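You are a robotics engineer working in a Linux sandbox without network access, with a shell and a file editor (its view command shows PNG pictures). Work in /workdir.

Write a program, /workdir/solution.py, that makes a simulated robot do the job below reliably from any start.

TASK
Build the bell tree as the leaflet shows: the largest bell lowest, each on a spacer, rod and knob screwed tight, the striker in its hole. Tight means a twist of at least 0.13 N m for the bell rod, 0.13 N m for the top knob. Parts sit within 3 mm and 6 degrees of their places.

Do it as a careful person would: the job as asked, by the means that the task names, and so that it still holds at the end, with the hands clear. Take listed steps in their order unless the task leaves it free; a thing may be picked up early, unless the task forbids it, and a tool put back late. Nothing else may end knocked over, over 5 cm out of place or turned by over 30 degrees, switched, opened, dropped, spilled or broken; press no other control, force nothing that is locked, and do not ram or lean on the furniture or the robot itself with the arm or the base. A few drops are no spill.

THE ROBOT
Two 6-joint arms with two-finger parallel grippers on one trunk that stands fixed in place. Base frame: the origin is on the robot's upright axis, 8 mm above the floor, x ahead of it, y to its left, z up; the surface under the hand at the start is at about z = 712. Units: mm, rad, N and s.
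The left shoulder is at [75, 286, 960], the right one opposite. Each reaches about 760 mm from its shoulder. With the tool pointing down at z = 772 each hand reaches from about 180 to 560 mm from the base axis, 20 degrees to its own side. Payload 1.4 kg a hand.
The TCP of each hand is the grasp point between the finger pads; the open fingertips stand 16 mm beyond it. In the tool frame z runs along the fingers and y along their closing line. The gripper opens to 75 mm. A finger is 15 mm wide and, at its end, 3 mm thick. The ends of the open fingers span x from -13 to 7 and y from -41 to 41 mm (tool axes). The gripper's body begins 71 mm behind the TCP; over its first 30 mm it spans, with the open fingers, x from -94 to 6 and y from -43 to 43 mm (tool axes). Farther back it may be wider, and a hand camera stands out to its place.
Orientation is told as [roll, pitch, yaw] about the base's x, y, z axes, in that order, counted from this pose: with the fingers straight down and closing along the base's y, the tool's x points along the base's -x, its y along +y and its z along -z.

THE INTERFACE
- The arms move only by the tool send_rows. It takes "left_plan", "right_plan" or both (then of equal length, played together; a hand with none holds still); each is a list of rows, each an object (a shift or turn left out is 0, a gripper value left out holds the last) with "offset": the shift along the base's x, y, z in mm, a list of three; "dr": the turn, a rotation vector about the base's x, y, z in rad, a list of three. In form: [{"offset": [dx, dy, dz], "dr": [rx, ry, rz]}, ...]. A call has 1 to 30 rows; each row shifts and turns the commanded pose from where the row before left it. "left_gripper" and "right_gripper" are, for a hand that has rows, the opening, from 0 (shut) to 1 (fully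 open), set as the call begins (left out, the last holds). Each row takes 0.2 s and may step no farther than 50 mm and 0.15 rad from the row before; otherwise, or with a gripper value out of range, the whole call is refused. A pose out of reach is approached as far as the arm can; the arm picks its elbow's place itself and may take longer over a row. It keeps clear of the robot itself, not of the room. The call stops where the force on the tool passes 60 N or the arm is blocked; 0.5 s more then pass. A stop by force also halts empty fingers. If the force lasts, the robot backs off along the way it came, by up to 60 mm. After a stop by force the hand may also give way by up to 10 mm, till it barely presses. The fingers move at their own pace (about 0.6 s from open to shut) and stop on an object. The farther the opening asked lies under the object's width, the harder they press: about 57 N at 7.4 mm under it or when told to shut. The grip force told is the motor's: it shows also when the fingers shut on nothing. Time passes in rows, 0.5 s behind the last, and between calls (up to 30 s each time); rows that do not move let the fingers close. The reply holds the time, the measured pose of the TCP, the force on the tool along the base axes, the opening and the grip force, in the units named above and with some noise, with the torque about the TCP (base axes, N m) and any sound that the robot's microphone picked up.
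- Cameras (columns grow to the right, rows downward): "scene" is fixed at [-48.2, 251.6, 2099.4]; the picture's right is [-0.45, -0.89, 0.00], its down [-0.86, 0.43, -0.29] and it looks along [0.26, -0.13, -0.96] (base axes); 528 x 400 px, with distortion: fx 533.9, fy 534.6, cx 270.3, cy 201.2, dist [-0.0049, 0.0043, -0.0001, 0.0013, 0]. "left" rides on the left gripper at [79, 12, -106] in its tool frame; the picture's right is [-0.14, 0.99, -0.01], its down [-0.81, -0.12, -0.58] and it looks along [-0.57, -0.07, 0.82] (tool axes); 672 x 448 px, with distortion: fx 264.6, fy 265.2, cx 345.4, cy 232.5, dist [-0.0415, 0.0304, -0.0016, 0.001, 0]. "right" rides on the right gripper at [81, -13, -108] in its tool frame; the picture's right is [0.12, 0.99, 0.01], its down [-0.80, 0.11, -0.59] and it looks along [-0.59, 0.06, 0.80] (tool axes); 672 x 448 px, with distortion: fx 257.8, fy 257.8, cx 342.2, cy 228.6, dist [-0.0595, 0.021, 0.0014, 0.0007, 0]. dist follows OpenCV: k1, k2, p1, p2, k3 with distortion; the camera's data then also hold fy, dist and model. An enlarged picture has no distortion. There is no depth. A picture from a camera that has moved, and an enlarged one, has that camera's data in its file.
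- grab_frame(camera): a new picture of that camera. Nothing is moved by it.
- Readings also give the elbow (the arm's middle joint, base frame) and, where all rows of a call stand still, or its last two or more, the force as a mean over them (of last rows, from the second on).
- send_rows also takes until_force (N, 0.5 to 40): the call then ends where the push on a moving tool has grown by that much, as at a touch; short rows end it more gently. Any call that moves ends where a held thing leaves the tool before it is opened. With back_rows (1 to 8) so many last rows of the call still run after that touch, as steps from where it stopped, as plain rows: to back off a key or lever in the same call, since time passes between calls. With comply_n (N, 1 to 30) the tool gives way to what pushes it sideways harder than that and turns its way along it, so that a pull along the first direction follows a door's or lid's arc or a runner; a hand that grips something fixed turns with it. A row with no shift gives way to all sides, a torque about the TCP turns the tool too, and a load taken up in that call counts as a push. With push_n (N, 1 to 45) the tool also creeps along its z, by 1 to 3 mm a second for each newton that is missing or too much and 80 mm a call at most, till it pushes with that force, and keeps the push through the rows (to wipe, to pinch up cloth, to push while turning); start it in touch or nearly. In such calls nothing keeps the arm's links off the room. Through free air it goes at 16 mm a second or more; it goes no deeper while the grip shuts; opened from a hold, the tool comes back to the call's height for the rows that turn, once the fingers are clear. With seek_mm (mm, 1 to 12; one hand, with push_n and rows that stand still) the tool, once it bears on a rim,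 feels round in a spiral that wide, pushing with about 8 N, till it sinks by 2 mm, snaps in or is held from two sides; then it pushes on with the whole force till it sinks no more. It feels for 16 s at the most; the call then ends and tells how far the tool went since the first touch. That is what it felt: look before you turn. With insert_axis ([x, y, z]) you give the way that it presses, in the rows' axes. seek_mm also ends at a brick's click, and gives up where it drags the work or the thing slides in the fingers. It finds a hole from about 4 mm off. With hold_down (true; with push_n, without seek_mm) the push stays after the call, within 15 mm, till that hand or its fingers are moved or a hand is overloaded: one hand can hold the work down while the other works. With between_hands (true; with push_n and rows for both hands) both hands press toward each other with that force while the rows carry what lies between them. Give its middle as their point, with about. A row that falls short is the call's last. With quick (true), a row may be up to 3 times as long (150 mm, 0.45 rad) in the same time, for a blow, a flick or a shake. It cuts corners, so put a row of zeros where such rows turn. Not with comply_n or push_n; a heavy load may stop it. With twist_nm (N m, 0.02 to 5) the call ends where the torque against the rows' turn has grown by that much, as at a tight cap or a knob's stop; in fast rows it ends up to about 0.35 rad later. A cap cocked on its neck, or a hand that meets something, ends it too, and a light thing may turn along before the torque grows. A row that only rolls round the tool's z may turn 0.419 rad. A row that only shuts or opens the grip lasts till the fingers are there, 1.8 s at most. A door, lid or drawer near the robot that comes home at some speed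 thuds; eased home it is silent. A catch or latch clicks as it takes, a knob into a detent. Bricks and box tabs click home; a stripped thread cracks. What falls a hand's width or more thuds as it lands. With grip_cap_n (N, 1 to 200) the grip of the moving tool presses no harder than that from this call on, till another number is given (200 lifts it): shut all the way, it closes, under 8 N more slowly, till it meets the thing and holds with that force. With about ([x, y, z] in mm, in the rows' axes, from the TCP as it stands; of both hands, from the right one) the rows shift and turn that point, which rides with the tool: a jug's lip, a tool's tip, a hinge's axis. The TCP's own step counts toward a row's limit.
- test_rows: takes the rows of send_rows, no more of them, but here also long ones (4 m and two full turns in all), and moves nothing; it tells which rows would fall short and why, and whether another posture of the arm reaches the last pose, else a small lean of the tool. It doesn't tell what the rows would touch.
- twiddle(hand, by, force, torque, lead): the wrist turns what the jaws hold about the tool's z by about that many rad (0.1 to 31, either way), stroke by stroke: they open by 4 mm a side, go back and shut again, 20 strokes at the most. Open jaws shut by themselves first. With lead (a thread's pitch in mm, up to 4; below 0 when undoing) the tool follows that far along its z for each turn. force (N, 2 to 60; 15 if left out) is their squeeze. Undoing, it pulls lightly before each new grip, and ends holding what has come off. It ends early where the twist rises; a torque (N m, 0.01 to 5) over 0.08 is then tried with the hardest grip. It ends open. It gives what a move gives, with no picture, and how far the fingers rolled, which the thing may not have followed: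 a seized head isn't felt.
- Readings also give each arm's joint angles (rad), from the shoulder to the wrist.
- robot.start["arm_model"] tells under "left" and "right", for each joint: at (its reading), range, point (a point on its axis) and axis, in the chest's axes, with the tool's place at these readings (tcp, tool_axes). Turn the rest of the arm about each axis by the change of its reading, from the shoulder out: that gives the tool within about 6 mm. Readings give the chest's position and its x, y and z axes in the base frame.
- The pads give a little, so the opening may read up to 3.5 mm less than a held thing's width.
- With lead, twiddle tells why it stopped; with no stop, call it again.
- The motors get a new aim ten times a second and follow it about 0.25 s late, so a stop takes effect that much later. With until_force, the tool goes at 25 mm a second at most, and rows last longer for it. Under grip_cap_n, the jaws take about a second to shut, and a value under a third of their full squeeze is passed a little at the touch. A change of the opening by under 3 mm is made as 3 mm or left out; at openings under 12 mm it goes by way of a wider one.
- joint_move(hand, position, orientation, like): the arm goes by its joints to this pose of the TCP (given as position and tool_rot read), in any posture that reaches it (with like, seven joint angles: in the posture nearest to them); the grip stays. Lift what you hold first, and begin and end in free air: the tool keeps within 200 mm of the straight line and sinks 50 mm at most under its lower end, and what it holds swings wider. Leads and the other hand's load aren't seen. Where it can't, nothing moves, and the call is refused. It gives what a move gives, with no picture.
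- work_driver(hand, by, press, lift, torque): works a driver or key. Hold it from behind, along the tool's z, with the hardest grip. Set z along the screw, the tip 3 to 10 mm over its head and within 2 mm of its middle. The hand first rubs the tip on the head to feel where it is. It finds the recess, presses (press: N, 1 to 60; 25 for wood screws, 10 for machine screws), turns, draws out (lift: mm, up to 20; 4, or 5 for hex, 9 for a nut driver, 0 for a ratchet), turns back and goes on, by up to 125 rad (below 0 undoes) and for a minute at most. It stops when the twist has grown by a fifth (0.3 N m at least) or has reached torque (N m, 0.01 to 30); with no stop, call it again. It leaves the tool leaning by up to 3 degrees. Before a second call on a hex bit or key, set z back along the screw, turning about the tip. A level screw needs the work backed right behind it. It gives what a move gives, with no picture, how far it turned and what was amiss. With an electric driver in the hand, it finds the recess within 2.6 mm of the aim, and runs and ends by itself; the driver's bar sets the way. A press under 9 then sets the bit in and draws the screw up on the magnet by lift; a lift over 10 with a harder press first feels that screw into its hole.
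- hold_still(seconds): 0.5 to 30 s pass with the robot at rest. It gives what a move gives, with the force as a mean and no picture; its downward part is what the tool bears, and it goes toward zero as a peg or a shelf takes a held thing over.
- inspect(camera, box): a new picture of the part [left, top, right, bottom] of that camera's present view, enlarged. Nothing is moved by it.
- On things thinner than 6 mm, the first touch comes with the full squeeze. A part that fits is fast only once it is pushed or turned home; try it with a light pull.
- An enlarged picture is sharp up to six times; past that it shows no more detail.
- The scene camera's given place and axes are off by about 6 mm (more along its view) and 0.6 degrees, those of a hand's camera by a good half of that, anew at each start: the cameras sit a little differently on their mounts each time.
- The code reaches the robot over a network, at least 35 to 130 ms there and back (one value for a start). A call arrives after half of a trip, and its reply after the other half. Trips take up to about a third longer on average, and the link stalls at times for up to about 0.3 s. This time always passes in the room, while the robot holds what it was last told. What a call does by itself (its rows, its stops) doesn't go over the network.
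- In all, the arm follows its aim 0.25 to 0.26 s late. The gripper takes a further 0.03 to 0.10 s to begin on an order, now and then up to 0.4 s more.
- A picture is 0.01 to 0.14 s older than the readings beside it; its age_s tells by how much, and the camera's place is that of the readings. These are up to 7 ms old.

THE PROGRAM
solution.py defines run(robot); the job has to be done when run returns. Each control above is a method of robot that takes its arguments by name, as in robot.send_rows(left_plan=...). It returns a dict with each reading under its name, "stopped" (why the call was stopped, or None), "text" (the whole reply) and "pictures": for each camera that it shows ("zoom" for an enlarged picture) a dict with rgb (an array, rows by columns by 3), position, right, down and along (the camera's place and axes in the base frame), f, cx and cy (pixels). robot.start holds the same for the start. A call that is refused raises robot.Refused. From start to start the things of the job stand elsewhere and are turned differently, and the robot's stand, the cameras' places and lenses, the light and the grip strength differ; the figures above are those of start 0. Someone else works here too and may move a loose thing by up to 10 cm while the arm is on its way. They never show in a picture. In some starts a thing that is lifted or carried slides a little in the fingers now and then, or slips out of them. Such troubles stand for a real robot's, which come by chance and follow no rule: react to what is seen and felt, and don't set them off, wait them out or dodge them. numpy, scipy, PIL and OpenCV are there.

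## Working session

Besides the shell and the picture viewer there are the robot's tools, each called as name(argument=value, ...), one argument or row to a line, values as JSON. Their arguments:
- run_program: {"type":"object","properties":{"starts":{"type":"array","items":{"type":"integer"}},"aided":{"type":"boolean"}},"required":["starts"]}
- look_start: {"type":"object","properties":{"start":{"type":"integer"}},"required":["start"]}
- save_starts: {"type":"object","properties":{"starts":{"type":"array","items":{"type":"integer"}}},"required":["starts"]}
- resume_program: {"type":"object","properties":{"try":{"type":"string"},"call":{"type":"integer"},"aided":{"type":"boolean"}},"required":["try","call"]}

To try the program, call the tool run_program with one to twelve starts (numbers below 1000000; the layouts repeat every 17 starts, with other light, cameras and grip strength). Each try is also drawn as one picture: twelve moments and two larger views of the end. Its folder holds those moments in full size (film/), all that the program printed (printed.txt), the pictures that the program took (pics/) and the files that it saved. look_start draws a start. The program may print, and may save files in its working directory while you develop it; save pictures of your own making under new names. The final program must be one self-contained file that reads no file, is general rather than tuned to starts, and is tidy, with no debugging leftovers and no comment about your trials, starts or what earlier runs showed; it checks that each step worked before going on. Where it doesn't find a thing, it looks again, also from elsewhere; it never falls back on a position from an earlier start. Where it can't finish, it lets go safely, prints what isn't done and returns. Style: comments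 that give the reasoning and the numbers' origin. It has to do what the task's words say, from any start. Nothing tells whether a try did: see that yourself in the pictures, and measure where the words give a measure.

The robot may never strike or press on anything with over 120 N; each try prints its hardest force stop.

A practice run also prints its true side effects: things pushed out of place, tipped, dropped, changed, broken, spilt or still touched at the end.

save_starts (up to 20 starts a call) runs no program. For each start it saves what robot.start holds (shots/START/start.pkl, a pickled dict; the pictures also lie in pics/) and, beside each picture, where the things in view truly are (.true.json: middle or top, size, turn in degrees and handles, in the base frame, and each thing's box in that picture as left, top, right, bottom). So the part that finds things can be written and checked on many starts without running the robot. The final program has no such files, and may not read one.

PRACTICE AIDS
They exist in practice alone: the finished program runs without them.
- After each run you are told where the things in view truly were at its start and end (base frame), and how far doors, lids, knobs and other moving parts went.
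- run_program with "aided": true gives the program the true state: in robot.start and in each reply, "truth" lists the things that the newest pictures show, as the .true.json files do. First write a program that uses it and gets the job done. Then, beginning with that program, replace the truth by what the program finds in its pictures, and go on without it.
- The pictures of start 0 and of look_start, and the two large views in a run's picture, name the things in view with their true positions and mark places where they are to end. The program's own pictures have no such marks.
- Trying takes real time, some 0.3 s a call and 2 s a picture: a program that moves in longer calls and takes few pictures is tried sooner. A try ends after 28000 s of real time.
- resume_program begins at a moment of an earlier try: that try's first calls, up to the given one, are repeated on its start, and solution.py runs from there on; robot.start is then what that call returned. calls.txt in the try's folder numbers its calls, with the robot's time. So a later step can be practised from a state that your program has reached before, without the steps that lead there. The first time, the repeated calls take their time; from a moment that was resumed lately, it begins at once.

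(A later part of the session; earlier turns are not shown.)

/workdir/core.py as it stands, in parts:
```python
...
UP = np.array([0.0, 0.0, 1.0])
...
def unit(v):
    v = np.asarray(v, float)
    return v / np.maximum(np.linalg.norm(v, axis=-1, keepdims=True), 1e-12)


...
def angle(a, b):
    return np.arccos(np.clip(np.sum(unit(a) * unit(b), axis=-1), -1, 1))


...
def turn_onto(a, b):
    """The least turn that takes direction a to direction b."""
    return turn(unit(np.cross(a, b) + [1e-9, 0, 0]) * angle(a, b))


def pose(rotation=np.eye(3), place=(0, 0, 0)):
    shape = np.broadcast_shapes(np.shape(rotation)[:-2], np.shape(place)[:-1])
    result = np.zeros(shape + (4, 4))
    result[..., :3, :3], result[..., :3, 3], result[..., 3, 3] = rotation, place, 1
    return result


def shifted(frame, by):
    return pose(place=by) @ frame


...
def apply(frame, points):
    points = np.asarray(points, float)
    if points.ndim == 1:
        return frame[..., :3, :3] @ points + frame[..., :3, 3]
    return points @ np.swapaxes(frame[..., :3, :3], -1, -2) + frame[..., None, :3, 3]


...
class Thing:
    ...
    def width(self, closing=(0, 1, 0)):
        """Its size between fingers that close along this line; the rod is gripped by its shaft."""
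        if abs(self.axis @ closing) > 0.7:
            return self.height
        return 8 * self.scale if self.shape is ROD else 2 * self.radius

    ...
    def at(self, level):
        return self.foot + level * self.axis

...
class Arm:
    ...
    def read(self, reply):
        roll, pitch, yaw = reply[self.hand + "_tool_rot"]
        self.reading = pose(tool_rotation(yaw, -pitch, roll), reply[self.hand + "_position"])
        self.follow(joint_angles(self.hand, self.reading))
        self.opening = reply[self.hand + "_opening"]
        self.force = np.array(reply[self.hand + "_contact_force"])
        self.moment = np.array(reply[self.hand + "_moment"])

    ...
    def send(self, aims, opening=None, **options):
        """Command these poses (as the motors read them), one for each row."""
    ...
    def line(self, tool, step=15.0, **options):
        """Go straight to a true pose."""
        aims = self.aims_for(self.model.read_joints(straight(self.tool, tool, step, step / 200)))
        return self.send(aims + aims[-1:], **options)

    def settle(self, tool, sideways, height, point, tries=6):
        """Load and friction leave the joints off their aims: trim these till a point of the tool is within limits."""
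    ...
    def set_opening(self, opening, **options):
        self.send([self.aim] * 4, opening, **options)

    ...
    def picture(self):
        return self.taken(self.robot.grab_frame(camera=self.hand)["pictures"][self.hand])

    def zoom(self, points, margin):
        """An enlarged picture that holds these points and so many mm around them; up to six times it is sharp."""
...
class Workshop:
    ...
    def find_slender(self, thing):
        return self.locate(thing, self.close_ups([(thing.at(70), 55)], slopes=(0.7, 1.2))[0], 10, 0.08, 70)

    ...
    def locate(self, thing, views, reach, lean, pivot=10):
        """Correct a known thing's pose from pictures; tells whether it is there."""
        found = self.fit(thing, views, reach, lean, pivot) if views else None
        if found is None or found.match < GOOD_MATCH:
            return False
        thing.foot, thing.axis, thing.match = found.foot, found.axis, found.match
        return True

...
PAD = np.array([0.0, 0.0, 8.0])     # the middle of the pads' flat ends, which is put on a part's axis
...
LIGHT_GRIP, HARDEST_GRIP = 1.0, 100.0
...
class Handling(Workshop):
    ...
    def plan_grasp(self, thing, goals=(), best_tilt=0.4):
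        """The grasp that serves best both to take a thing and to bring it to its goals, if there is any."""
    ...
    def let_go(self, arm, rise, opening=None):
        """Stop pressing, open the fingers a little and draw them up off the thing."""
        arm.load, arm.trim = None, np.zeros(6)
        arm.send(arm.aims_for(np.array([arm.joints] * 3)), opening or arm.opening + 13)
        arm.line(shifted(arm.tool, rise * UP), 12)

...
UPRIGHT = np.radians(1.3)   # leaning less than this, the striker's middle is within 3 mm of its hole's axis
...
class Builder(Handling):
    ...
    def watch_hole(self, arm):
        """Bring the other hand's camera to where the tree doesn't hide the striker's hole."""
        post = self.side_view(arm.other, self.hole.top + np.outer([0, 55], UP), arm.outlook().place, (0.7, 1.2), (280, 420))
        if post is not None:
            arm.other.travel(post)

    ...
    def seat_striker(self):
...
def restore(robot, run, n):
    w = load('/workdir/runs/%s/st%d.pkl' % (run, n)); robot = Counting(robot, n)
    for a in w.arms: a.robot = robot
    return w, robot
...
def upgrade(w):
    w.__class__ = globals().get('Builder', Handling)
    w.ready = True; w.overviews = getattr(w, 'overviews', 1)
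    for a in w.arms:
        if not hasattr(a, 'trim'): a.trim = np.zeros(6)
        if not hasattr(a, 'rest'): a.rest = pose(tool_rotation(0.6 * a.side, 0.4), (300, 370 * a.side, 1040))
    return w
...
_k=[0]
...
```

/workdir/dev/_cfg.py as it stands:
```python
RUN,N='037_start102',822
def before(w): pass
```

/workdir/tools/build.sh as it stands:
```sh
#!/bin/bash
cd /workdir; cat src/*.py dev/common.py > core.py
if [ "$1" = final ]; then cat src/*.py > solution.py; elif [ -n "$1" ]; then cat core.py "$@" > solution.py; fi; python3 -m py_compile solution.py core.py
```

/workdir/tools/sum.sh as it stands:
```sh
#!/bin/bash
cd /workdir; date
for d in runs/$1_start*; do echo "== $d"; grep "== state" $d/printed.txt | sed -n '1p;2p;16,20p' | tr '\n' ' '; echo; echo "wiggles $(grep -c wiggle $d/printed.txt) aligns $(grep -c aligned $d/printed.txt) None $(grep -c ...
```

run_program(
  starts=[105,106,109,110],
)

```text
start 105: the program ran to its end; ended at 1958 s after 922 calls; force stops 0; side effects: none; picture: runs/043_start105/film.png
truly, at the start (base frame, mm): wooden spacer middle [235.0, -64.0, 751.0], turned 19.0 degrees; red banded bell middle [389.0, 445.0, 747.0], turned -129.0 degrees; wooden spacer middle [441.0, -358.0, 751.0], turned -137.0 degrees; orange banded bell middle [248.0, 138.0, 750.0], turned -137.0 degrees; wooden spacer middle [509.0, -231.0, 751.0], turned -162.0 degrees; yellow banded bell middle [573.0, 430.0, 744.0], turned 83.0 degrees; wooden spacer middle [569.0, -168.0, 734.0], turned -89.0 degrees; green banded bell middle [344.0, -35.0, 750.0], turned -90.0 degrees; wooden spacer middle [454.0, -133.0, 751.0], turned 66.0 degrees; teal banded bell middle [416.0, 122.0, 750.0], turned 122.0 degrees; wooden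 spacer middle [295.0, -124.0, 751.0], turned 77.0 degrees; blue banded bell middle [394.0, 387.0, 750.0], turned -93.0 degrees; wooden spacer middle [235.0, -137.0, 751.0], turned 61.0 degrees; purple banded bell middle [579.0, 159.0, 742.0], turned -168.0 degrees; bell striker middle [486.0, -298.0, 810.0], turned -93.0 degrees; bell rod middle [493.0, -185.0, 841.0], turned -12.0 degrees
truly, at the end (base frame, mm): red banded bell middle [442.0, 6.0, 801.0], turned 156.0 degrees; orange banded bell middle [442.0, 6.0, 825.0], turned -77.0 degrees; yellow banded bell middle [442.0, 5.0, 849.0], turned 29.0 degrees; green banded bell middle [442.0, 6.0, 872.0], turned -90.0 degrees; teal banded bell middle [442.0, 5.0, 896.0], turned 153.0 degrees; blue banded bell middle [442.0, 5.0, 920.0], turned -144.0 degrees; purple banded bell middle [442.0, 5.0, 944.0], turned 160.0 degrees; bell striker middle [437.0, -68.0, 814.0], turned -16.0 degrees; bell rod middle [442.0, 6.0, 865.0], turned -14.0 degrees; top knob middle [442.0, 6.0, 966.0], turned 21.0 degrees

start 106: the program ran to its end; ended at 1696 s after 816 calls; force stops 0; side effects: none; picture: runs/043_start106/film.png
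truly, at the start (base frame, mm): wooden spacer middle [419.0, -241.0, 734.0], turned -180.0 degrees; red banded bell middle [385.0, 282.0, 734.0], turned -89.0 degrees; wooden spacer middle [547.0, -133.0, 718.0], turned -96.0 degrees; orange banded bell middle [311.0, 155.0, 734.0], turned -89.0 degrees; wooden spacer middle [234.0, -324.0, 734.0], turned -140.0 degrees; yellow banded bell middle [460.0, 365.0, 734.0], turned -89.0 degrees; wooden spacer middle [239.0, -103.0, 734.0], turned 49.0 degrees; green banded bell middle [243.0, 30.0, 734.0], turned 51.0 degrees; wooden spacer middle [272.0, -198.0, 734.0], turned -41.0 degrees; teal banded bell middle [558.0, 222.0, 720.0], turned -119.0 degrees; wooden spacer middle [371.0, -362.0, 734.0], turned -157.0 degrees; blue banded bell middle [236.0, 189.0, 734.0], turned 18.0 degrees; wooden spacer middle [410.0, -369.0, 734.0], turned -161.0 degrees; purple banded bell middle [499.0, 97.0, 734.0], turned -18.0 degrees; bell striker middle [488.0, -283.0, 792.0], turned -89.0 degrees; bell rod middle [469.0, -132.0, 821.0], turned -94.0 degrees
truly, at the end (base frame, mm): wooden spacer middle [421.0, 4.0, 893.0], turned -152.0 degrees; red banded bell middle [421.0, 4.0, 783.0], turned -125.0 degrees; wooden spacer middle [420.0, 4.0, 916.0], turned -113.0 degrees; orange banded bell middle [420.0, 4.0, 806.0], turned -96.0 degrees; wooden spacer middle [421.0, 5.0, 801.0], turned -13.0 degrees; yellow banded bell middle [421.0, 4.0, 829.0], turned -133.0 degrees; wooden spacer middle [421.0, 4.0, 778.0], turned 4.0 degrees; green banded bell middle [421.0, 4.0, 852.0], turned 104.0 degrees; wooden spacer middle [421.0, 4.0, 824.0], turned -78.0 degrees; teal banded bell middle [420.0, 4.0, 875.0], turned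 -150.0 degrees; wooden spacer middle [421.0, 5.0, 847.0], turned -117.0 degrees; blue banded bell middle [420.0, 4.0, 897.0], turned -28.0 degrees; wooden spacer middle [421.0, 4.0, 870.0], turned -122.0 degrees; purple banded bell middle [420.0, 4.0, 920.0], turned -54.0 degrees; bell striker middle [421.0, -67.0, 796.0], turned -42.0 degrees; bell rod middle [421.0, 4.0, 845.0], turned 136.0 degrees

start 109: the program ran to its end; ended at 2006 s after 961 calls; force stops 0; side effects: none; picture: runs/043_start109/film.png
truly, at the start (base frame, mm): wooden spacer middle [235.0, -230.0, 738.0], turned 132.0 degrees; red banded bell middle [429.0, 316.0, 737.0], turned -96.0 degrees; wooden spacer middle [388.0, -303.0, 738.0], turned -42.0 degrees; orange banded bell middle [264.0, 323.0, 737.0], turned 26.0 degrees; wooden spacer middle [444.0, -306.0, 738.0], turned -155.0 degrees; yellow banded bell middle [499.0, 466.0, 730.0], turned -169.0 degrees; wooden spacer middle [455.0, -141.0, 738.0], turned -44.0 degrees; green banded bell middle [271.0, 92.0, 737.0], turned 122.0 degrees; wooden spacer middle [547.0, -26.0, 725.0], turned 88.0 degrees; teal banded bell middle [570.0, 459.0, 724.0], turned 115.0 degrees; wooden spacer middle [504.0, -131.0, 738.0], turned 130.0 degrees; blue banded bell middle [260.0, 226.0, 737.0], turned 19.0 degrees; wooden spacer middle [276.0, -300.0, 738.0], turned -15.0 degrees; purple banded bell middle [516.0, 100.0, 737.0], turned -67.0 degrees; bell striker middle [455.0, -253.0, 795.0], turned -96.0 degrees; bell rod middle [473.0, -107.0, 824.0], turned -16.0 degrees
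truly, at the end (base frame, mm): red banded bell middle [428.0, 39.0, 786.0], turned -148.0 degrees; wooden spacer middle [428.0, 39.0, 827.0], turned 3.0 degrees; orange banded bell middle [427.0, 39.0, 809.0], turned 12.0 degrees; wooden spacer middle [427.0, 38.0, 850.0], turned -176.0 degrees; yellow banded bell middle [428.0, 39.0, 831.0], turned 125.0 degrees; wooden spacer middle [427.0, 38.0, 872.0], turned -21.0 degrees; green banded bell middle [428.0, 38.0, 854.0], turned 145.0 degrees; wooden spacer middle [427.0, 38.0, 918.0], turned 113.0 degrees; teal banded bell middle [428.0, 38.0, 877.0], turned 42.0 degrees; wooden spacer middle [427.0, 38.0, 895.0], turned 159.0 degrees; blue banded bell middle [427.0, 38.0, 899.0], turned 55.0 degrees; wooden spacer middle [427.0, 38.0, 804.0], turned -45.0 degrees; purple banded bell middle [427.0, 38.0, 922.0], turned -71.0 degrees; bell striker middle [421.0, -34.0, 799.0], turned -24.0 degrees; bell rod middle [428.0, 38.0, 847.0], turned -106.0 degrees; top knob middle [428.0, 38.0, 943.0], turned -123.0 degrees

start 110: the program ran to its end; ended at 1635 s after 794 calls; force stops 0; side effects: none; picture: runs/043_start110/film.png
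truly, at the start (base frame, mm): wooden spacer middle [410.0, -236.0, 738.0], turned 10.0 degrees; red banded bell middle [441.0, 351.0, 737.0], turned -91.0 degrees; wooden spacer middle [561.0, -127.0, 738.0], turned 161.0 degrees; orange banded bell middle [273.0, 175.0, 737.0], turned 12.0 degrees; wooden spacer middle [583.0, -233.0, 724.0], turned 143.0 degrees; yellow banded bell middle [570.0, 504.0, 731.0], turned 94.0 degrees; wooden spacer middle [295.0, -164.0, 738.0], turned 58.0 degrees; green banded bell middle [283.0, 305.0, 737.0], turned 133.0 degrees; wooden spacer middle [398.0, -193.0, 738.0], turned -82.0 degrees; teal banded bell middle [599.0, 177.0, 723.0], turned 1.0 degrees; wooden spacer middle [317.0, -75.0, 738.0], turned 25.0 degrees; blue banded bell middle [415.0, 484.0, 737.0], turned -44.0 degrees; wooden spacer middle [533.0, -54.0, 738.0], turned -41.0 degrees; purple banded bell middle [622.0, 107.0, 723.0], turned 163.0 degrees; bell striker middle [521.0, -233.0, 797.0], turned -91.0 degrees; bell rod middle [521.0, -103.0, 827.0], turned 120.0 degrees
truly, at the end (base frame, mm): wooden spacer middle [465.0, 65.0, 854.0], turned 47.0 degrees; red banded bell middle [466.0, 64.0, 787.0], turned -121.0 degrees; wooden spacer middle [465.0, 65.0, 901.0], turned -175.0 degrees; orange banded bell middle [465.0, 65.0, 811.0], turned 64.0 degrees; wooden spacer middle [465.0, 65.0, 924.0], turned 114.0 degrees; yellow banded bell middle [465.0, 65.0, 834.0], turned 46.0 degrees; wooden spacer middle [466.0, 65.0, 783.0], turned 23.0 degrees; green banded bell middle [465.0, 65.0, 858.0], turned 164.0 degrees; wooden spacer middle [466.0, 65.0, 830.0], turned -71.0 degrees; teal banded bell middle [465.0, 64.0, 882.0], turned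 -14.0 degrees; wooden spacer middle [466.0, 65.0, 806.0], turned 25.0 degrees; blue banded bell middle [465.0, 65.0, 905.0], turned -104.0 degrees; wooden spacer middle [466.0, 65.0, 877.0], turned 5.0 degrees; purple banded bell middle [465.0, 65.0, 929.0], turned 156.0 degrees; bell striker middle [464.0, -9.0, 801.0], turned -17.0 degrees; bell rod middle [466.0, 65.0, 851.0], turned -132.0 degrees
```

```bash
cd /workdir && tools/sum.sh 043
```

```text
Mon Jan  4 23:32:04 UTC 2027
== runs/043_start105
== state 153 t 349 == state 223 t 754 == state 634 t 1813 == state 692 t 2537 == state 921 t 3394 
wiggles 4 aligns 17 None 0
10: 0.03/1.2 -0.01 0.04 0.04 0.01 -0.02 -0.06 -0.00 0.00 -0.01 0.02 0.01 0.01 0.17 0.04/0.2 -> True
11: 0.28/0.8 0.01/0.2 -> True
118:#572 put spacer 0.00 [323.2, -253.8, 750.7] 90.0
142: 0.02/1.1 0.02 0.06 0.01 0.00 0.01 0.03 0.02 0.02 -0.04 0.02 0.01 0.00 0.00 0.27 0.06/0.2 0.38 0.01/0.2 -> True
145:#698 striker True strike 0.70 [490.7, -287.8, 741.3] 4.6 f177
154:#752 stood strike 0.74 [439.8, -64.0, 748.0] 0.3 f190
155:#757 striker True strike 0.64 [439.4, -62.1, 747.1] 4.3 f191
157:#780 stood strike 0.85 [439.1, -61.8, 745.7] 0.6 f195
158:#785 striker True strike 0.77 [442.2, -60.5, 742.9] 4.7 f196
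159:Trying again: the striker is not seen in its hole.
160:#855 striker True strike 0.64 [439.9, -61.8, 747.4] 4.6 f197
161:#863 striker True strike 0.68 [439.2, -62.8, 747.9] 4.5 f198
162:#867 striker True strike 0.66 [439.6, -63.1, 747.5] 4.5 f199
166:#892 stood strike 0.77 [439.8, -62.5, 746.1] 0.1 f203
167:#897 striker True strike 0.64 [440.1, -62.0, 746.6] 4.0 f204
170:#916 stood strike 0.73 [439.4, -61.6, 745.8] 0.6 f208
171:#921 striker True strike 0.69 [438.8, -62.6, 746.6] 0.3 f209
173:The bell tree is built: rod and knob are tight, and the striker stands in its hole.
== runs/043_start106
== state 151 t 269 == state 229 t 667 == state 590 t 1551 == state 651 t 2264 == state 815 t 2886 
wiggles 8 aligns 18 None 1
11: 0.04/1.2 0.03 0.05 0.01 0.01 -0.02 -0.00 0.01 0.02 -0.00 0.06 0.03 0.03 0.09 0.16 0.01/0.2 -> True
12: 0.25/1.2 0.03/0.2 -> True
110:#527 put spacer 0.00 [362.0, -354.1, 733.2] 90.0
134: 0.02/1.2 0.04 0.05 0.02 0.01 0.03 0.04 0.03 0.01 0.03 0.01 0.02 0.08 0.11 0.22 0.46 0.03/0.2 -> True
137:#655 striker True strike 0.73 [495.7, -265.8, 724.3] 4.6 f142
148:#725 stood strike 0.77 [425.2, -55.4, 727.6] 0.1 f159
149:#730 striker True strike 0.70 [424.9, -55.2, 727.9] 6.7 f160
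153:#756 stood strike 0.61 [425.2, -54.3, 728.0] 0.5 f164
154:#761 striker True strike 0.68 [425.5, -55.9, 729.4] 4.8 f165
158:#784 stood strike 0.69 [425.9, -53.5, 727.1] 0.3 f169
159:#788 striker True strike 0.76 [425.8, -53.3, 728.7] 4.4 f170
161:#809 stood strike 0.82 [425.8, -53.8, 727.8] 0.2 f174
162:#815 striker True strike 0.71 [425.6, -53.2, 728.2] 0.1 f175
164:The bell tree is built: rod and knob are tight, and the striker stands in its hole.
== runs/043_start109
== state 166 t 348 == state 244 t 778 == state 823 t 2104 == state 879 t 3028 == state 960 t 3373 
wiggles 1 aligns 17 None 0
9: 0.07/1.2 0.07 0.01 0.03 0.01 0.01 0.06 0.04 0.06 0.02 -0.01 0.05 -0.00 0.01 0.05 0.04 -> False
10: 0.28/1.1 0.03/0.2 -> True
32:   #320 right hand out of reach, approached as far as the arm can: row 3 (row 3: the arm would meet the robot's body; short by 10.0 mm and 0.0 rad)
33:Trying again: the right arm stopped: right hand out of reach, approached as far as the arm can: row 3 (row 3: the arm would meet the robot's body; short by 10.0 mm and 0.0 rad).
34:#329 put spacer 0.00 [358.2, 287.4, 731.9] 0.0
35:   seated False 0.13 [ 7.98  8.04 -4.29] 2.8 f44
45:  look False orange 0.86 [261.1, 322.1, 731.2] 0.2 f56
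46:Trying again: the orange bell is no longer where it was.
47:   seated False 0.13 [-1.08 -1.57 -5.2 ] 1.6 f57
139: 0.03/1.2 0.03 0.02 -0.01 -0.00 0.02 0.02 -0.01 0.01 -0.02 0.03 0.01 0.05 0.00 0.02 0.01 0.59 0.00/0.2 -> True
142:#885 striker True strike 0.74 [450.0, -248.6, 729.0] 4.4 f171
149:#929 stood strike 0.75 [417.1, -34.5, 734.4] 0.3 f182
150:#934 striker True strike 0.64 [417.4, -36.0, 735.8] 5.2 f183
154:#956 stood strike 0.69 [417.3, -32.2, 733.8] 0.5 f187
155:#960 striker True strike 0.69 [416.8, -35.4, 735.4] 1.2 f188
157:The bell tree is built: rod and knob are tight, and the striker stands in its hole.
== runs/043_start110
== state 150 t 295 == state 221 t 724 == state 616 t 1564 == state 679 t 2352 == state 793 t 2913 
wiggles 2 aligns 17 None 0
9: 0.10/1.2 0.05 0.00 -0.01 0.01 0.00 0.04 0.05 0.07 0.01 0.02 0.06 0.02 -0.00 0.10 0.06 -> False
10: 0.21/1.2 0.26 0.00/0.2 -> True
128: 0.02/1.2 0.02 0.04 0.03 0.02 0.01 0.00 0.05 0.01 0.04 0.01 0.01 0.07 0.06 0.12 0.23 0.02/0.2 0.26 0.03/0.2 -> True
131:#685 striker True strike 0.72 [510.1, -230.1, 730.4] 5.4 f158
137:#717 stood strike 0.81 [457.4, -8.7, 733.4] 0.4 f165
138:#722 striker True strike 0.75 [456.1, -8.8, 734.5] 1.6 f166
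142:#759 stood strike 0.75 [456.0, -9.4, 732.9] 0.6 f172
143:#764 striker True strike 0.72 [456.1, -9.5, 734.4] 2.7 f173
145:#788 stood strike 0.82 [457.1, -7.7, 734.3] 0.4 f177
146:#793 striker True strike 0.76 [456.9, -9.0, 735.2] 0.3 f178
148:The bell tree is built: rod and knob are tight, and the striker stands in its hole.
```

View /workdir/runs/043_start105/film.png

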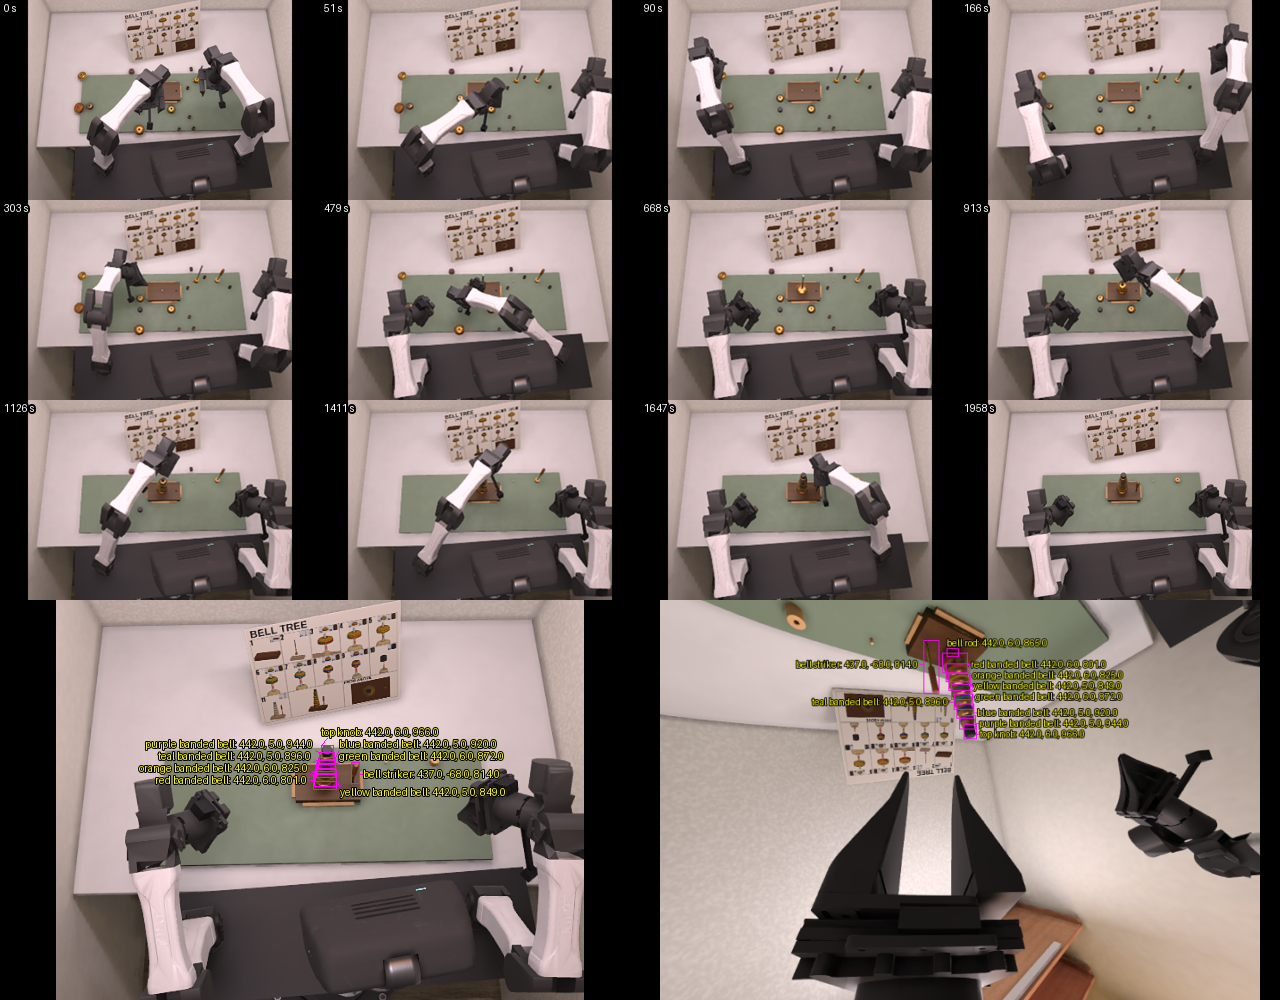

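```bash
cd /workdir; ls -t dev/ | head -20; ls -d runs/03[234]*; cat runs/034*/printed.txt | cut -c1-200 | head -70; grep -l "cage\|width() + 3\|LIGHT" dev/*.py
```

```text
e11.py
common.py
_cfg.py
res.py
e10.py
full.py
e9.py
e8.py
e7.py
e6.py
e5.py
e4.py
e3.py
e1.py
e2.py
runs/032_start71
runs/033_start71
runs/034_start71
#778 grip strike 0.65 [439.7, -61.9, 747.3] 4.3 right merit 3.9 tilt 25 open 26
closed 1 13.2 [-0.5   0.87  0.  ]
   True 0.87 [-1.48  0.09] [([436.0, -69.0, 815.0], 1)]
   True 0.87 [ 0.22 -0.05] [([438.0, -68.0, 815.0], 0)]
cage 16.2
   True 0.87 [-0.18  0.15] [([438.0, -69.0, 814.0], 0)]
open [([438.0, -69.0, 814.0], 0)]
closed 3 13.2 [-0.5   0.87  0.  ]
   True 0.86 [-0.14 -0.16] [([437.0, -69.0, 814.0], 0)]
cage 16.2
   True 0.88 [-1.17  0.55] [([435.0, -69.0, 814.0], 1)]
open [([435.0, -69.0, 814.0], 1)]
closed 10 13.0 [-0.5   0.87  0.  ]
   True 0.86 [-0.85 -0.68] [([437.0, -70.0, 816.0], 1)]
   True 0.86 [-0.39 -0.46] [([438.0, -69.0, 815.0], 0)]
   True 0.85 [-0.4  -0.29] [([438.0, -69.0, 814.0], 0)]
cage 15.9
   True 0.87 [1.37 0.74] [([439.0, -67.0, 814.0], 2)]
open [([439.0, -67.0, 814.0], 2)]
closed 1 13.2 [-0.5   0.87  0.  ]
   True 0.86 [ 0.68 -0.23] [([437.0, -70.0, 814.0], 1)]
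   True 0.85 [-0.18 -0.32] [([436.0, -70.0, 814.0], 0)]
cage 16.2
   True 0.89 [-0.12 -0.06] [([436.0, -70.0, 814.0], 0)]
open [([436.0, -70.0, 814.0], 0)]
closed 3 13.2 [-0.5   0.87  0.  ]
   True 0.85 [-0.15 -0.51] [([437.0, -70.0, 814.0], 0)]
cage 16.2
   True 0.88 [-0.06 -0.32] [([437.0, -70.0, 814.0], 0)]
open [([436.0, -70.0, 814.0], 0)]
closed 10 13.0 [-0.5   0.87  0.  ]
   True 0.84 [-0.15 -0.42] [([437.0, -70.0, 814.0], 0)]
cage 15.9
   True 0.87 [ 0.15 -0.88] [([437.0, -70.0, 814.0], 0)]
open [([437.0, -70.0, 814.0], 0)]
   True 0.76 [-0.1  -0.06] [([437.0, -70.0, 814.0], 0)]
pushed
   True 0.76 [-6.02 -0.31] [([432.0, -73.0, 814.0], 6)]
touch [4.24 1.6  1.53]
dragged [ 2.05 -0.24 -1.29]
   True 0.75 [-6.77 -1.51] [([432.0, -74.0, 814.0], 7)]
lifted [ 1.21 -1.46  5.67]
   True 0.75 [-6.76 -1.47] [([432.0, -74.0, 814.0], 7)]
touch [2.9  1.16 1.08]
dragged [ 1.55 -2.92 -2.1 ]
   True 0.74 [-6.77 -1.49] [([432.0, -74.0, 814.0], 7)]
lifted [ 0.59 -3.3   3.98]
   True 0.75 [-6.76 -1.48] [([432.0, -74.0, 814.0], 7)]
touch [2.56 1.84 0.85]
dragged [ 1.04 -0.98 -2.14]
   True 0.75 [-6.76 -1.51] [([432.0, -74.0, 814.0], 7)]
lifted [ 0.52 -1.22  5.12]
   True 0.74 [-6.76 -1.47] [([432.0, -74.0, 814.0], 7)]
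touch [1.77 0.53 1.18]
dragged [ 1.19 -2.87 -2.08]
   True 0.75 [-6.76 -1.49] [([432.0, -74.0, 814.0], 7)]
lifted [ 1.48 -2.63  6.1 ]
   True 0.74 [-6.76 -1.5 ] [([432.0, -74.0, 814.0], 7)]
                                                                                                                                                                                                        
dev/e9.py
```

```bash
cd /workdir && sed -n 28,50p runs/043_start109/printed.txt | cut -c1-220; sed -n 312,332p runs/043_start109/calls.txt | cut -c1-200
```

```text
   seated True 0.83 [ 1.67  1.55 -1.29] 0.6 f41
== state 311 t 917
#311 grip spacer 0.84 [272.6, -299.6, 732.9] 0.1 right merit 4.6 tilt 50 open 27
  look True spacer 0.66 [271.2, -301.8, 730.5] 0.2 f43
   #320 right hand out of reach, approached as far as the arm can: row 3 (row 3: the arm would meet the robot's body; short by 10.0 mm and 0.0 rad)
Trying again: the right arm stopped: right hand out of reach, approached as far as the arm can: row 3 (row 3: the arm would meet the robot's body; short by 10.0 mm and 0.0 rad).
#329 put spacer 0.00 [358.2, 287.4, 731.9] 0.0
   seated False 0.13 [ 7.98  8.04 -4.29] 2.8 f44
#405 grip spacer 0.87 [360.2, 290.6, 733.0] 0.9 left merit 4.7 tilt 45 open 27
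  held -0.9 [13.23 -0.   19.06]
    r 0.76 0.76 [ 1.1 -4.8 16.9] 3.0    l 0.66 0.64 [ 1.4 -2.  15.9] 1.6 f50
    r 0.76 0.73 [-1.7 -2.1 13.6] 2.7    l 0.71 0.64 [-2.3  1.3 12.9] 1.4 f54
   aligned [-0.32 -0.24 12.18] top [-1.51  2.49 -1.75]
   in [ -0.03  -0.11 -11.02]
   seated True 0.61 [ 0.26  3.01 -1.44] 1.2 f55
== state 430 t 1138
#430 grip orange 0.86 [261.1, 322.1, 731.2] 0.2 left merit 4.6 tilt 50 open 64
  look False orange 0.86 [261.1, 322.1, 731.2] 0.2 f56
Trying again: the orange bell is no longer where it was.
   seated False 0.13 [-1.08 -1.57 -5.2 ] 1.6 f57
#512 grip orange 0.88 [350.7, 282.4, 731.6] 0.2 left merit 4.4 tilt 40 open 64
  held -1.4 [ 7.87  0.   16.83]
    r 0.82 0.73 [ 0.9 -0.8 28.2] 0.5    l 0.61 0.65 [ 2.6 -2.9 27.5] 0.2 f63
312 702.2 s send_rows
313 707.6 s send_rows
314 707.7 s inspect
315 709.0 s send_rows
316 710.9 s send_rows
317 710.9 s inspect
318 712.1 s send_rows
319 714.1 s send_rows
320 715.3 s send_rows
321 723.8 s send_rows
322 730.4 s send_rows
323 732.2 s send_rows
324 734.2 s send_rows
325 735.2 s send_rows
326 736.2 s send_rows
327 737.8 s send_rows
328 739.0 s send_rows
329 740.8 s send_rows
330 747.4 s send_rows
331 749.0 s send_rows
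332 754.6 s send_rows
```

```bash
cd /workdir && cat dev/e9.py | head -60; cat dev/res.py; cat tools/res.sh
```

```text
def run(robot):
    w,robot=restore(robot,'029_start71',778); upgrade(w)
    def tr(): return [(t.get('centre'),t.get('tilt')) for t in robot.truth if 'striker' in t['name']][:1]
    s=w.tree[-1]
    def look():
        ok=w.locate(s,[c.zoom([s.at(20),s.at(95)],14) for c in (arm,arm.other)],10,.06,70); print('  ',ok,'%.2f'%s.match,np.degrees(s.axis@np.column_stack([np.cross(rot[:,1],UP),rot[:,1]])),tr())
    for trial in range(6):
        F=(1,3,10)[trial%3]
        g=w.plan_grasp(s); arm=w.grip(s,g,F) if trial==0 else arm
        if trial:
            tool=grasp_pose(s,rot); arm.line(tool,3); arm.settle(tool,1.5,2,PAD)
            arm.send([arm.aim]*6,0,grip_cap_n=F)
        rot=arm.tool[:3,:3] if trial==0 else rot
        rot=turn_onto(rot[:,1],rot[:,1]*[1,1,0])@rot
        print('closed',F,arm.opening,rot[:,1])
        if trial==0:
            post = w.side_view(arm.other, w.hole.top + np.outer([0, 60], UP), arm.outlook().place, (0.8, 1.3), (280, 420))
            arm.other.travel(post)
        for k in range(5):
            shift=(UP-s.axis)*[1,1,0]*(apply(arm.tool,PAD)-s.foot)[2]
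            if norm(shift)<1 and k: break
            tool=pose(rot,apply(arm.tool,PAD)+shift-rot@PAD); arm.line(tool,2); arm.settle(tool,.6,3,PAD)
            look()
        arm.set_opening(s.width()+2); print('cage',arm.opening); look()
        arm.set_opening(s.width()+12); arm.other.picture(); print('open',tr())
    # fingertip on top
    arm.line(shifted(arm.tool,70*UP),10); arm.set_opening(3)
    tip=FINGERTIP_CORNERS[np.argmin(FINGERTIP_CORNERS@rot[2])]
    at=lambda p: pose(rot,p-rot@tip)
    for trial in range(4):
        look()
        if angle(s.axis,UP)<.03:
            arm.line(at(s.top+[8,8,8]),3);arm.line(at(s.top+[12,12,-6]),3); arm.line(at(s.top+[-1,-1,-6]),3); arm.line(at(s.top+[-1,-1,10]),3); print('pushed'); look()
        arm.line(at(s.top+5*UP),4); arm.settle(at(s.top+5*UP),.7,1.5,tip)
        arm.line(at(s.top-5*UP),2); print('touch',apply(arm.tool,tip)-s.top)
        goal=s.foot+s.height*UP
        arm.line(at(goal-5*UP),1); print('dragged',apply(arm.tool,tip)-goal); look()
        arm.line(at(goal+6*UP),.7); print('lifted',apply(arm.tool,tip)-goal)
    look()
    print(' '*2500)
def run(robot):
    w,robot=restore(robot,RUN,N); upgrade(w)
    try:
        before(w)
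        for _,s in w.steps()[len(w.tree)+1:]:
            w.attempt(s,4); keep(w)
        w.empty_hands()
    except Exception:
        import traceback; print(traceback.format_exc())
    print(' '*2500)
#!/bin/bash
# res.sh RUN N [file with def before(w)]
cd /workdir; printf "RUN,N='$1',$2\ndef before(w): pass\n" > dev/_cfg.py; tools/build.sh dev/_cfg.py $3 dev/res.py
```

```bash
cd /workdir && cat > dev/e12.py <<'E'
def run(robot):
    w,robot=restore(robot,'043_start110',150); upgrade(w); _k[0]=-1
    def tr(): return [(t.get('centre'),t.get('tilt')) for t in robot.truth if 'striker' in t['name']][:1]
    rng=np.random.default_rng(1)
    mode=[0]
    def stand_up(arm, s):
        def look(tag):
            ok=w.locate(s,[c.zoom([s.at(20),s.at(95)],14) for c in (arm,arm.other)],10,.06,70)
            print(' ',tag,'' if ok else 'NO',np.degrees(s.axis@np.column_stack([np.cross(rot[:,1],UP),rot[:,1]])).round(1),end=''); return ok
        arm.load, tool = None, arm.tool
        arm.set_opening(0, grip_cap_n=LIGHT_GRIP)
        rot = turn_onto(tool[:3, 1], tool[:3, 1] * [1, 1, 0]) @ tool[:3, :3]
        print('mode',mode[0],end='')
        for _ in range(5):
            if not look('') or angle(s.axis, UP) < UPRIGHT / 2: break
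            grip = apply(arm.tool, PAD)
            tool = pose(rot, grip + (UP - s.axis) * (grip - s.foot)[2] - rot @ PAD)
            arm.line(tool, 2); arm.settle(tool, 0.6, 3, PAD)
        p0=apply(arm.tool,PAD); print('\n   held',tr(),arm.opening,end='')
        arm.set_opening(s.width() + 2); print(' cage',tr(),arm.opening,apply(arm.tool,PAD)-p0,end='')
        if mode[0]==1: arm.send([arm.aim]*15)
        look('cage')
        arm.set_opening(s.width() + 12); look('open')
        arm.send([arm.aim]*10); look('wait')
        w.let_go(arm, 70, s.width() + 16); arm.other.picture(); print(' gone',tr())
    w.stand_up=stand_up
    try:
        w.seat_striker(); s=w.tree[-1]
        for trial in range(10):
            mode[0]=trial%2
            w.find_slender(s)
            if angle(s.axis,UP)<.04:
                g=w.plan_grasp(s); arm=w.grip(s,g,LIGHT_GRIP); arm.line(shifted(arm.tool,7*unit([*rng.normal(size=2),0])),2); w.let_go(arm,70,30); w.find_slender(s)
            g=w.plan_grasp(s); w.watch_hole(w.grip(s,g,LIGHT_GRIP)); stand_up(g.arm,s)
    except Exception:
        import traceback; print(traceback.format_exc())
    print(' '*2500)
E
tools/build.sh dev/e12.py
```

```text
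(no output)
```

resume_program(
  try="043_start110",
  call=150,
  aided=true,
)

```text
start 110: the program ran to its end; ended at 977 s after 467 calls; force stops 0; side effects: none; picture: runs/044_start110/film.png
truly, at the start (base frame, mm): wooden spacer middle [410.0, -236.0, 738.0], turned 10.0 degrees; red banded bell middle [441.0, 351.0, 737.0], turned -91.0 degrees; wooden spacer middle [561.0, -127.0, 738.0], turned 161.0 degrees; orange banded bell middle [273.0, 175.0, 737.0], turned 12.0 degrees; wooden spacer middle [583.0, -233.0, 724.0], turned 143.0 degrees; yellow banded bell middle [570.0, 504.0, 731.0], turned 94.0 degrees; wooden spacer middle [295.0, -164.0, 738.0], turned 58.0 degrees; green banded bell middle [283.0, 305.0, 737.0], turned 133.0 degrees; wooden spacer middle [398.0, -193.0, 738.0], turned -82.0 degrees; teal banded bell middle [599.0, 177.0, 723.0], turned 1.0 degrees; wooden spacer middle [317.0, -75.0, 738.0], turned 25.0 degrees; blue banded bell middle [415.0, 484.0, 737.0], turned -44.0 degrees; wooden spacer middle [533.0, -54.0, 738.0], turned -41.0 degrees; purple banded bell middle [622.0, 107.0, 723.0], turned 163.0 degrees; bell striker middle [521.0, -233.0, 797.0], turned -91.0 degrees; bell rod middle [521.0, -103.0, 827.0], turned 120.0 degrees
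truly, at the end (base frame, mm): wooden spacer middle [410.0, -236.0, 738.0], turned 10.0 degrees; red banded bell middle [441.0, 351.0, 737.0], turned -91.0 degrees; wooden spacer middle [561.0, -127.0, 738.0], turned 161.0 degrees; orange banded bell middle [273.0, 175.0, 737.0], turned 12.0 degrees; wooden spacer middle [583.0, -233.0, 724.0], turned 143.0 degrees; yellow banded bell middle [570.0, 504.0, 731.0], turned 94.0 degrees; wooden spacer middle [295.0, -164.0, 738.0], turned 58.0 degrees; green banded bell middle [283.0, 305.0, 737.0], turned 133.0 degrees; wooden spacer middle [398.0, -193.0, 738.0], turned -82.0 degrees; teal banded bell middle [599.0, 177.0, 723.0], turned 1.0 degrees; wooden spacer middle [317.0, -75.0, 738.0], turned 25.0 degrees; blue banded bell middle [415.0, 484.0, 737.0], turned -44.0 degrees; wooden spacer middle [533.0, -54.0, 738.0], turned -41.0 degrees; purple banded bell middle [622.0, 107.0, 723.0], turned 163.0 degrees; bell striker middle [464.0, -9.0, 801.0], turned -67.0 degrees; bell rod middle [521.0, -103.0, 827.0], turned 120.0 degrees
```

```bash
cd /workdir; grep -v "^ *$" runs/044*/printed.txt | grep -v "striker True\|grip strike" | cut -c1-260
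```

```text
  held -1.5 [50.37 -0.   92.92]
    l 0.88 0.77 [-1.6 -2.9 15.2] 0.3    r 0.87 0.77 [-0.3  1.1 13.2] 0.6 f-1
    l 0.88 0.77 [ 0.2 -1.9 10.7] 0.2    r 0.87 0.78 [1.7 1.4 8.4] 0.2 f-1
   aligned [-0.33 -0.48 11.79] top [ 1.39  1.16 -4.56]
   in [ 1.21 -0.21 -7.74]
mode 0    [ 2.1 -0.3]    [-0.5  0.2]
   held [([464.0, -9.0, 801.0], 0)] 13.2 cage [([466.0, -7.0, 801.0], 2)] 16.0 [-0.15 -0.46 -0.97]  cage  [ 2.5 -0.3]  open  [5.9 0.5]  wait  [5.9 0.6] gone [([469.0, -4.0, 800.0], 6)]
mode 0    [5.9 0.7]    [-0.6  0.1]
   held [([464.0, -9.0, 806.0], 1)] 13.2 cage [([461.0, -10.0, 801.0], 2)] 16.4 [-0.05 -0.15  0.02]  cage  [-2.3  0.9]  open  [-2.3  0.9]  wait  [-2.2  0.9] gone [([461.0, -10.0, 801.0], 2)]
mode 1    [-3.4  0.8]    [-0.4  0.1]
   held [([464.0, -8.0, 801.0], 0)] 13.2 cage [([460.0, -13.0, 800.0], 6)] 16.0 [ 0.37  0.08 -0.26]  cage  [-6.2 -0.9]  open  [-6.2 -0.8]  wait  [-6.2 -0.8] gone [([460.0, -13.0, 800.0], 6)]
mode 0    [-6.1 -0.7]    [ 0.3 -0. ]
   held [([465.0, -8.0, 801.0], 0)] 13.2 cage [([463.0, -8.0, 801.0], 1)] 16.4 [ 0.27  0.29 -0.29]  cage  [-0.6  0.8]  open  [-2.5  3.7]  wait  [-2.5  3.7] gone [([460.0, -7.0, 800.0], 5)]
mode 1    [-2.3  3.5]    [-0.7 -0.1]    [-0.3 -0.2]
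   held [([464.0, -8.0, 801.0], 0)] 13.2 cage [([460.0, -13.0, 800.0], 6)] 16.0 [ 0.33 -0.02 -0.25]  cage  [-6.  -0.8]  open  [-6.  -0.8]  wait  [-5.9 -0.8] gone [([460.0, -13.0, 800.0], 6)]
mode 0    [-5.6 -0.7]    [ 0.4 -0.1]
   held [([465.0, -8.0, 801.0], 0)] 13.2 cage [([464.0, -9.0, 801.0], 0)] 16.4 [1.   0.56 0.1 ]  cage  [ 0.3 -0. ]  open  [-0.1 -0.1]  wait  [-0.1 -0.1] gone [([464.0, -9.0, 801.0], 0)]
mode 1    [5.7 0.4]    [-1. -0.]    [-0.5 -0. ]
   held [([464.0, -9.0, 804.0], 0)] 13.2 cage [([465.0, -8.0, 801.0], 2)] 16.4 [2.49 0.91 0.26]  cage  [1.3 0.3]  open  [3.6 2.5]  wait  [3.6 2.5] gone [([466.0, -4.0, 800.0], 5)]
mode 0    [3.9 2.5]    [-0.2 -0.2]
   held [([464.0, -9.0, 801.0], 0)] 13.2 cage [([464.0, -8.0, 801.0], 1)] 16.0 [-0.28 -0.31 -1.46]  cage  [1.3 0.2]  open  [5.9 0.7]  wait  [5.9 0.7] gone [([468.0, -4.0, 800.0], 6)]
mode 1    [5.  1.1]    [-1.4 -0.4]    [ 0.3 -0.1]
   held [([465.0, -9.0, 801.0], 0)] 13.2 cage [([466.0, -7.0, 801.0], 3)] 16.0 [ 0.23  0.08 -1.81]  cage  [2.4 0.6]  open  [4.1 2.3]  wait  [4.1 2.2] gone [([466.0, -4.0, 800.0], 5)]
mode 0    [4. 2.]    [ 0.4 -0.2]
   held [([464.0, -9.0, 801.0], 1)] 13.2 cage [([468.0, -4.0, 800.0], 6)] 16.0 [-0.61 -0.11 -0.85]  cage  [5.8 0.6]  open  [5.7 0.6]  wait  [5.8 0.6] gone [([468.0, -4.0, 800.0], 6)]
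mode 1    [5.3 1.3]    [-1.6  0. ]    [-0.6  0.1]
   held [([464.0, -9.0, 804.0], 0)] 13.2 cage [([465.0, -9.0, 801.0], 0)] 16.4 [ 0.07  0.16 -0.19]  cage  [-0.1 -0.1]  open  [-0.2 -0.1]  wait  [-0.2 -0.1] gone [([464.0, -9.0, 801.0], 0)]
```

```bash
cd /workdir && python3 - <<'E'
s=open('dev/e12.py').read()
a=s.index("        for _ in range(5):\n"); b=s.index("        p0=apply")
s=s[:a]+'''        height = apply(arm.tool, PAD)[2] + 2.5
        for k in range(5):
            if not look('') or (k and angle(s.axis, UP) < UPRIGHT / 2): break
            grip = apply(arm.tool, PAD)
            grip = grip + (UP - s.axis) * (grip - s.foot)[2]; grip[2] = height
            tool = pose(rot, grip - rot @ PAD)
            arm.line(tool, 2); arm.settle(tool, 0.6, 1.2, PAD)
            if mode[0]: arm.send([arm.aim]*8)
'''+s[b:]
s=s.replace("        if mode[0]==1: arm.send([arm.aim]*15)\n","").replace("        arm.send([arm.aim]*10); look('wait')\n","").replace("range(10)","range(13)")
open('dev/e12.py','w').write(s)
E
tools/build.sh dev/e12.py
```

```text
(no output)
```

resume_program(
  try="043_start110",
  call=150,
  aided=true,
)

```text
start 110: the program ran to its end; ended at 1324 s after 668 calls; force stops 0; side effects: none; picture: runs/045_start110/film.png
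truly, at the start (base frame, mm): wooden spacer middle [410.0, -236.0, 738.0], turned 10.0 degrees; red banded bell middle [441.0, 351.0, 737.0], turned -91.0 degrees; wooden spacer middle [561.0, -127.0, 738.0], turned 161.0 degrees; orange banded bell middle [273.0, 175.0, 737.0], turned 12.0 degrees; wooden spacer middle [583.0, -233.0, 724.0], turned 143.0 degrees; yellow banded bell middle [570.0, 504.0, 731.0], turned 94.0 degrees; wooden spacer middle [295.0, -164.0, 738.0], turned 58.0 degrees; green banded bell middle [283.0, 305.0, 737.0], turned 133.0 degrees; wooden spacer middle [398.0, -193.0, 738.0], turned -82.0 degrees; teal banded bell middle [599.0, 177.0, 723.0], turned 1.0 degrees; wooden spacer middle [317.0, -75.0, 738.0], turned 25.0 degrees; blue banded bell middle [415.0, 484.0, 737.0], turned -44.0 degrees; wooden spacer middle [533.0, -54.0, 738.0], turned -41.0 degrees; purple banded bell middle [622.0, 107.0, 723.0], turned 163.0 degrees; bell striker middle [521.0, -233.0, 797.0], turned -91.0 degrees; bell rod middle [521.0, -103.0, 827.0], turned 120.0 degrees
truly, at the end (base frame, mm): wooden spacer middle [410.0, -236.0, 738.0], turned 10.0 degrees; red banded bell middle [441.0, 351.0, 737.0], turned -91.0 degrees; wooden spacer middle [561.0, -127.0, 738.0], turned 161.0 degrees; orange banded bell middle [273.0, 175.0, 737.0], turned 12.0 degrees; wooden spacer middle [583.0, -233.0, 724.0], turned 143.0 degrees; yellow banded bell middle [570.0, 504.0, 731.0], turned 94.0 degrees; wooden spacer middle [295.0, -164.0, 738.0], turned 58.0 degrees; green banded bell middle [283.0, 305.0, 737.0], turned 133.0 degrees; wooden spacer middle [398.0, -193.0, 738.0], turned -82.0 degrees; teal banded bell middle [599.0, 177.0, 723.0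], turned 1.0 degrees; wooden spacer middle [317.0, -75.0, 738.0], turned 25.0 degrees; blue banded bell middle [415.0, 484.0, 737.0], turned -44.0 degrees; wooden spacer middle [533.0, -54.0, 738.0], turned -41.0 degrees; purple banded bell middle [622.0, 107.0, 723.0], turned 163.0 degrees; bell striker middle [467.0, -7.0, 801.0], turned -65.0 degrees; bell rod middle [521.0, -103.0, 827.0], turned 120.0 degrees
```

```bash
cd /workdir; grep -v "^ *$" runs/045*/printed.txt | grep -v "striker True\|grip strike" | tail -n +6| sed 's/\.0\([],]\)/\1/g; s/  */ /g' | cut -c1-260
```

```text
 held [([464, -9, 803], 0)] 13.2 cage [([464, -9, 801], 0)] 16.0 [0.37 0.03 0.09] cage [0.1 0.3] open [-0.2 -0.1] gone [([464, -9, 801], 0)]
mode 0 [5.3 0.9] [-1.7 0.1] [-0.2 0.2]
 held [([464, -9, 805], 0)] 13.2 cage [([468, -4, 800], 6)] 16.4 [0.51 0.28 1.59] cage [5.9 0.7] open [5.9 0.7] gone [([468, -4, 800], 6)]
mode 1 [5.6 0.3] [-1.5 -0.1] [ 0.3 -0.1]
 held [([464, -7, 803], 1)] 13.2 cage [([466, -7, 801], 2)] 16.0 [1.46 1.36 1.28] cage [ 1.5 -0.7] open [ 3.6 -2.3] gone [([468, -7, 800], 4)]
mode 0 [ 3.4 -2.7] [-0.2 0.1]
 held [([463, -9, 804], 0)] 13.2 cage [([468, -4, 800], 6)] 16.0 [-1.11 0.08 0.19] cage [5.7 0.5] open [5.8 0.6] gone [([468, -4, 800], 6)]
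mode 1 [5.6 1. ] [-0.5 0.1]
 held [([463, -9, 804], 1)] 13.2 cage [([462, -12, 801], 3)] 16.0 [ 1.05 -0.43 2.78] cage [-2.6 -1.5] open [-2.6 -1.5] gone [([462, -12, 801], 3)]
mode 0 [-2.4 -1.4] [-0. 0.3]
 held [([464, -8, 803], 0)] 12.8 cage [([464, -9, 801], 0)] 16.0 [0.51 0.52 1.22] cage [-0.1 -0.4] open [-0. -0.1] gone [([464, -8, 801], 0)]
mode 1 [ 0.6 -0.5] [-1.2 0.6] [-0.2 -0.1]
 held [([464, -9, 804], 0)] 13.2 cage [([465, -9, 801], 0)] 16.0 [ 1.37 0.27 -0.09] cage [-0.1 -0.3] open [-0.1 -0.1] gone [([465, -9, 801], 0)]
mode 0 [5.7 0.7] [-1.5 0.4] [-0.3 -0.1]
 held [([464, -8, 803], 0)] 13.2 cage [([459, -13, 800], 6)] 16.0 [0.32 0.06 0.08] cage [-6.2 -0.9] open [-6.2 -0.8] gone [([459, -13, 800], 6)]
mode 1 [-5.6 -1.4] [-0.1 0.2]
 held [([464, -8, 802], 0)] 13.2 cage [([463, -7, 801], 1)] 16.0 [-0.15 0.2 -0.34] cage [-0.2 1.1] open [-0.1 -0.2] gone [([464, -8, 801], 0)]
mode 0 [1.8 1.8] [-1.2 -0.1] [-0.3 -0.1]
 held [([465, -9, 804], 0)] 13.2 cage [([465, -10, 801], 1)] 16.0 [0.89 0.31 0.01] cage [-0.3 -0.7] open [-0.2 -0.1] gone [([464, -9, 801], 0)]
mode 1 [5.7 0.9] [-1.2 0.1] [-0.2 0.1]
 held [([464, -9, 804], 0)] 13.2 cage [([464, -9, 801], 0)] 16.0 [ 0.11 0.23 -0.37] cage [-0.2 -0.1] open [-0.2 -0.1] gone [([464, -9, 801], 0)]
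mode 0 [5.9 0.5] [-1.2 -0.1] [ 0. -0.2]
 held [([465, -8, 804], 0)] 13.2 cage [([465, -8, 801], 0)] 16.0 [ 0.79 0.46 -0.18] cage [ 0. -0.3] open [-0. -0.] gone [([465, -8, 801], 0)]
mode 1 [-2.9 0.9] [0.2 0. ]
 held [([464, -8, 801], 1)] 12.8 cage [([464, -9, 801], 0)] 16.0 [ 1.3 -0.29 0.42] cage [-0.1 -0.3] open [-3.3 -3.2] gone [([462, -13, 800], 5)]
mode 0 [-2.2 -2.6] [-0.2 0.3]
 held [([464, -8, 802], 0)] 13.2 cage [([464, -9, 801], 0)] 16.0 [-0.21 0.11 -0.18] cage [-0.3 -0.5] open [-0.2 -3.1] gone [([467, -7, 801], 3)]
```

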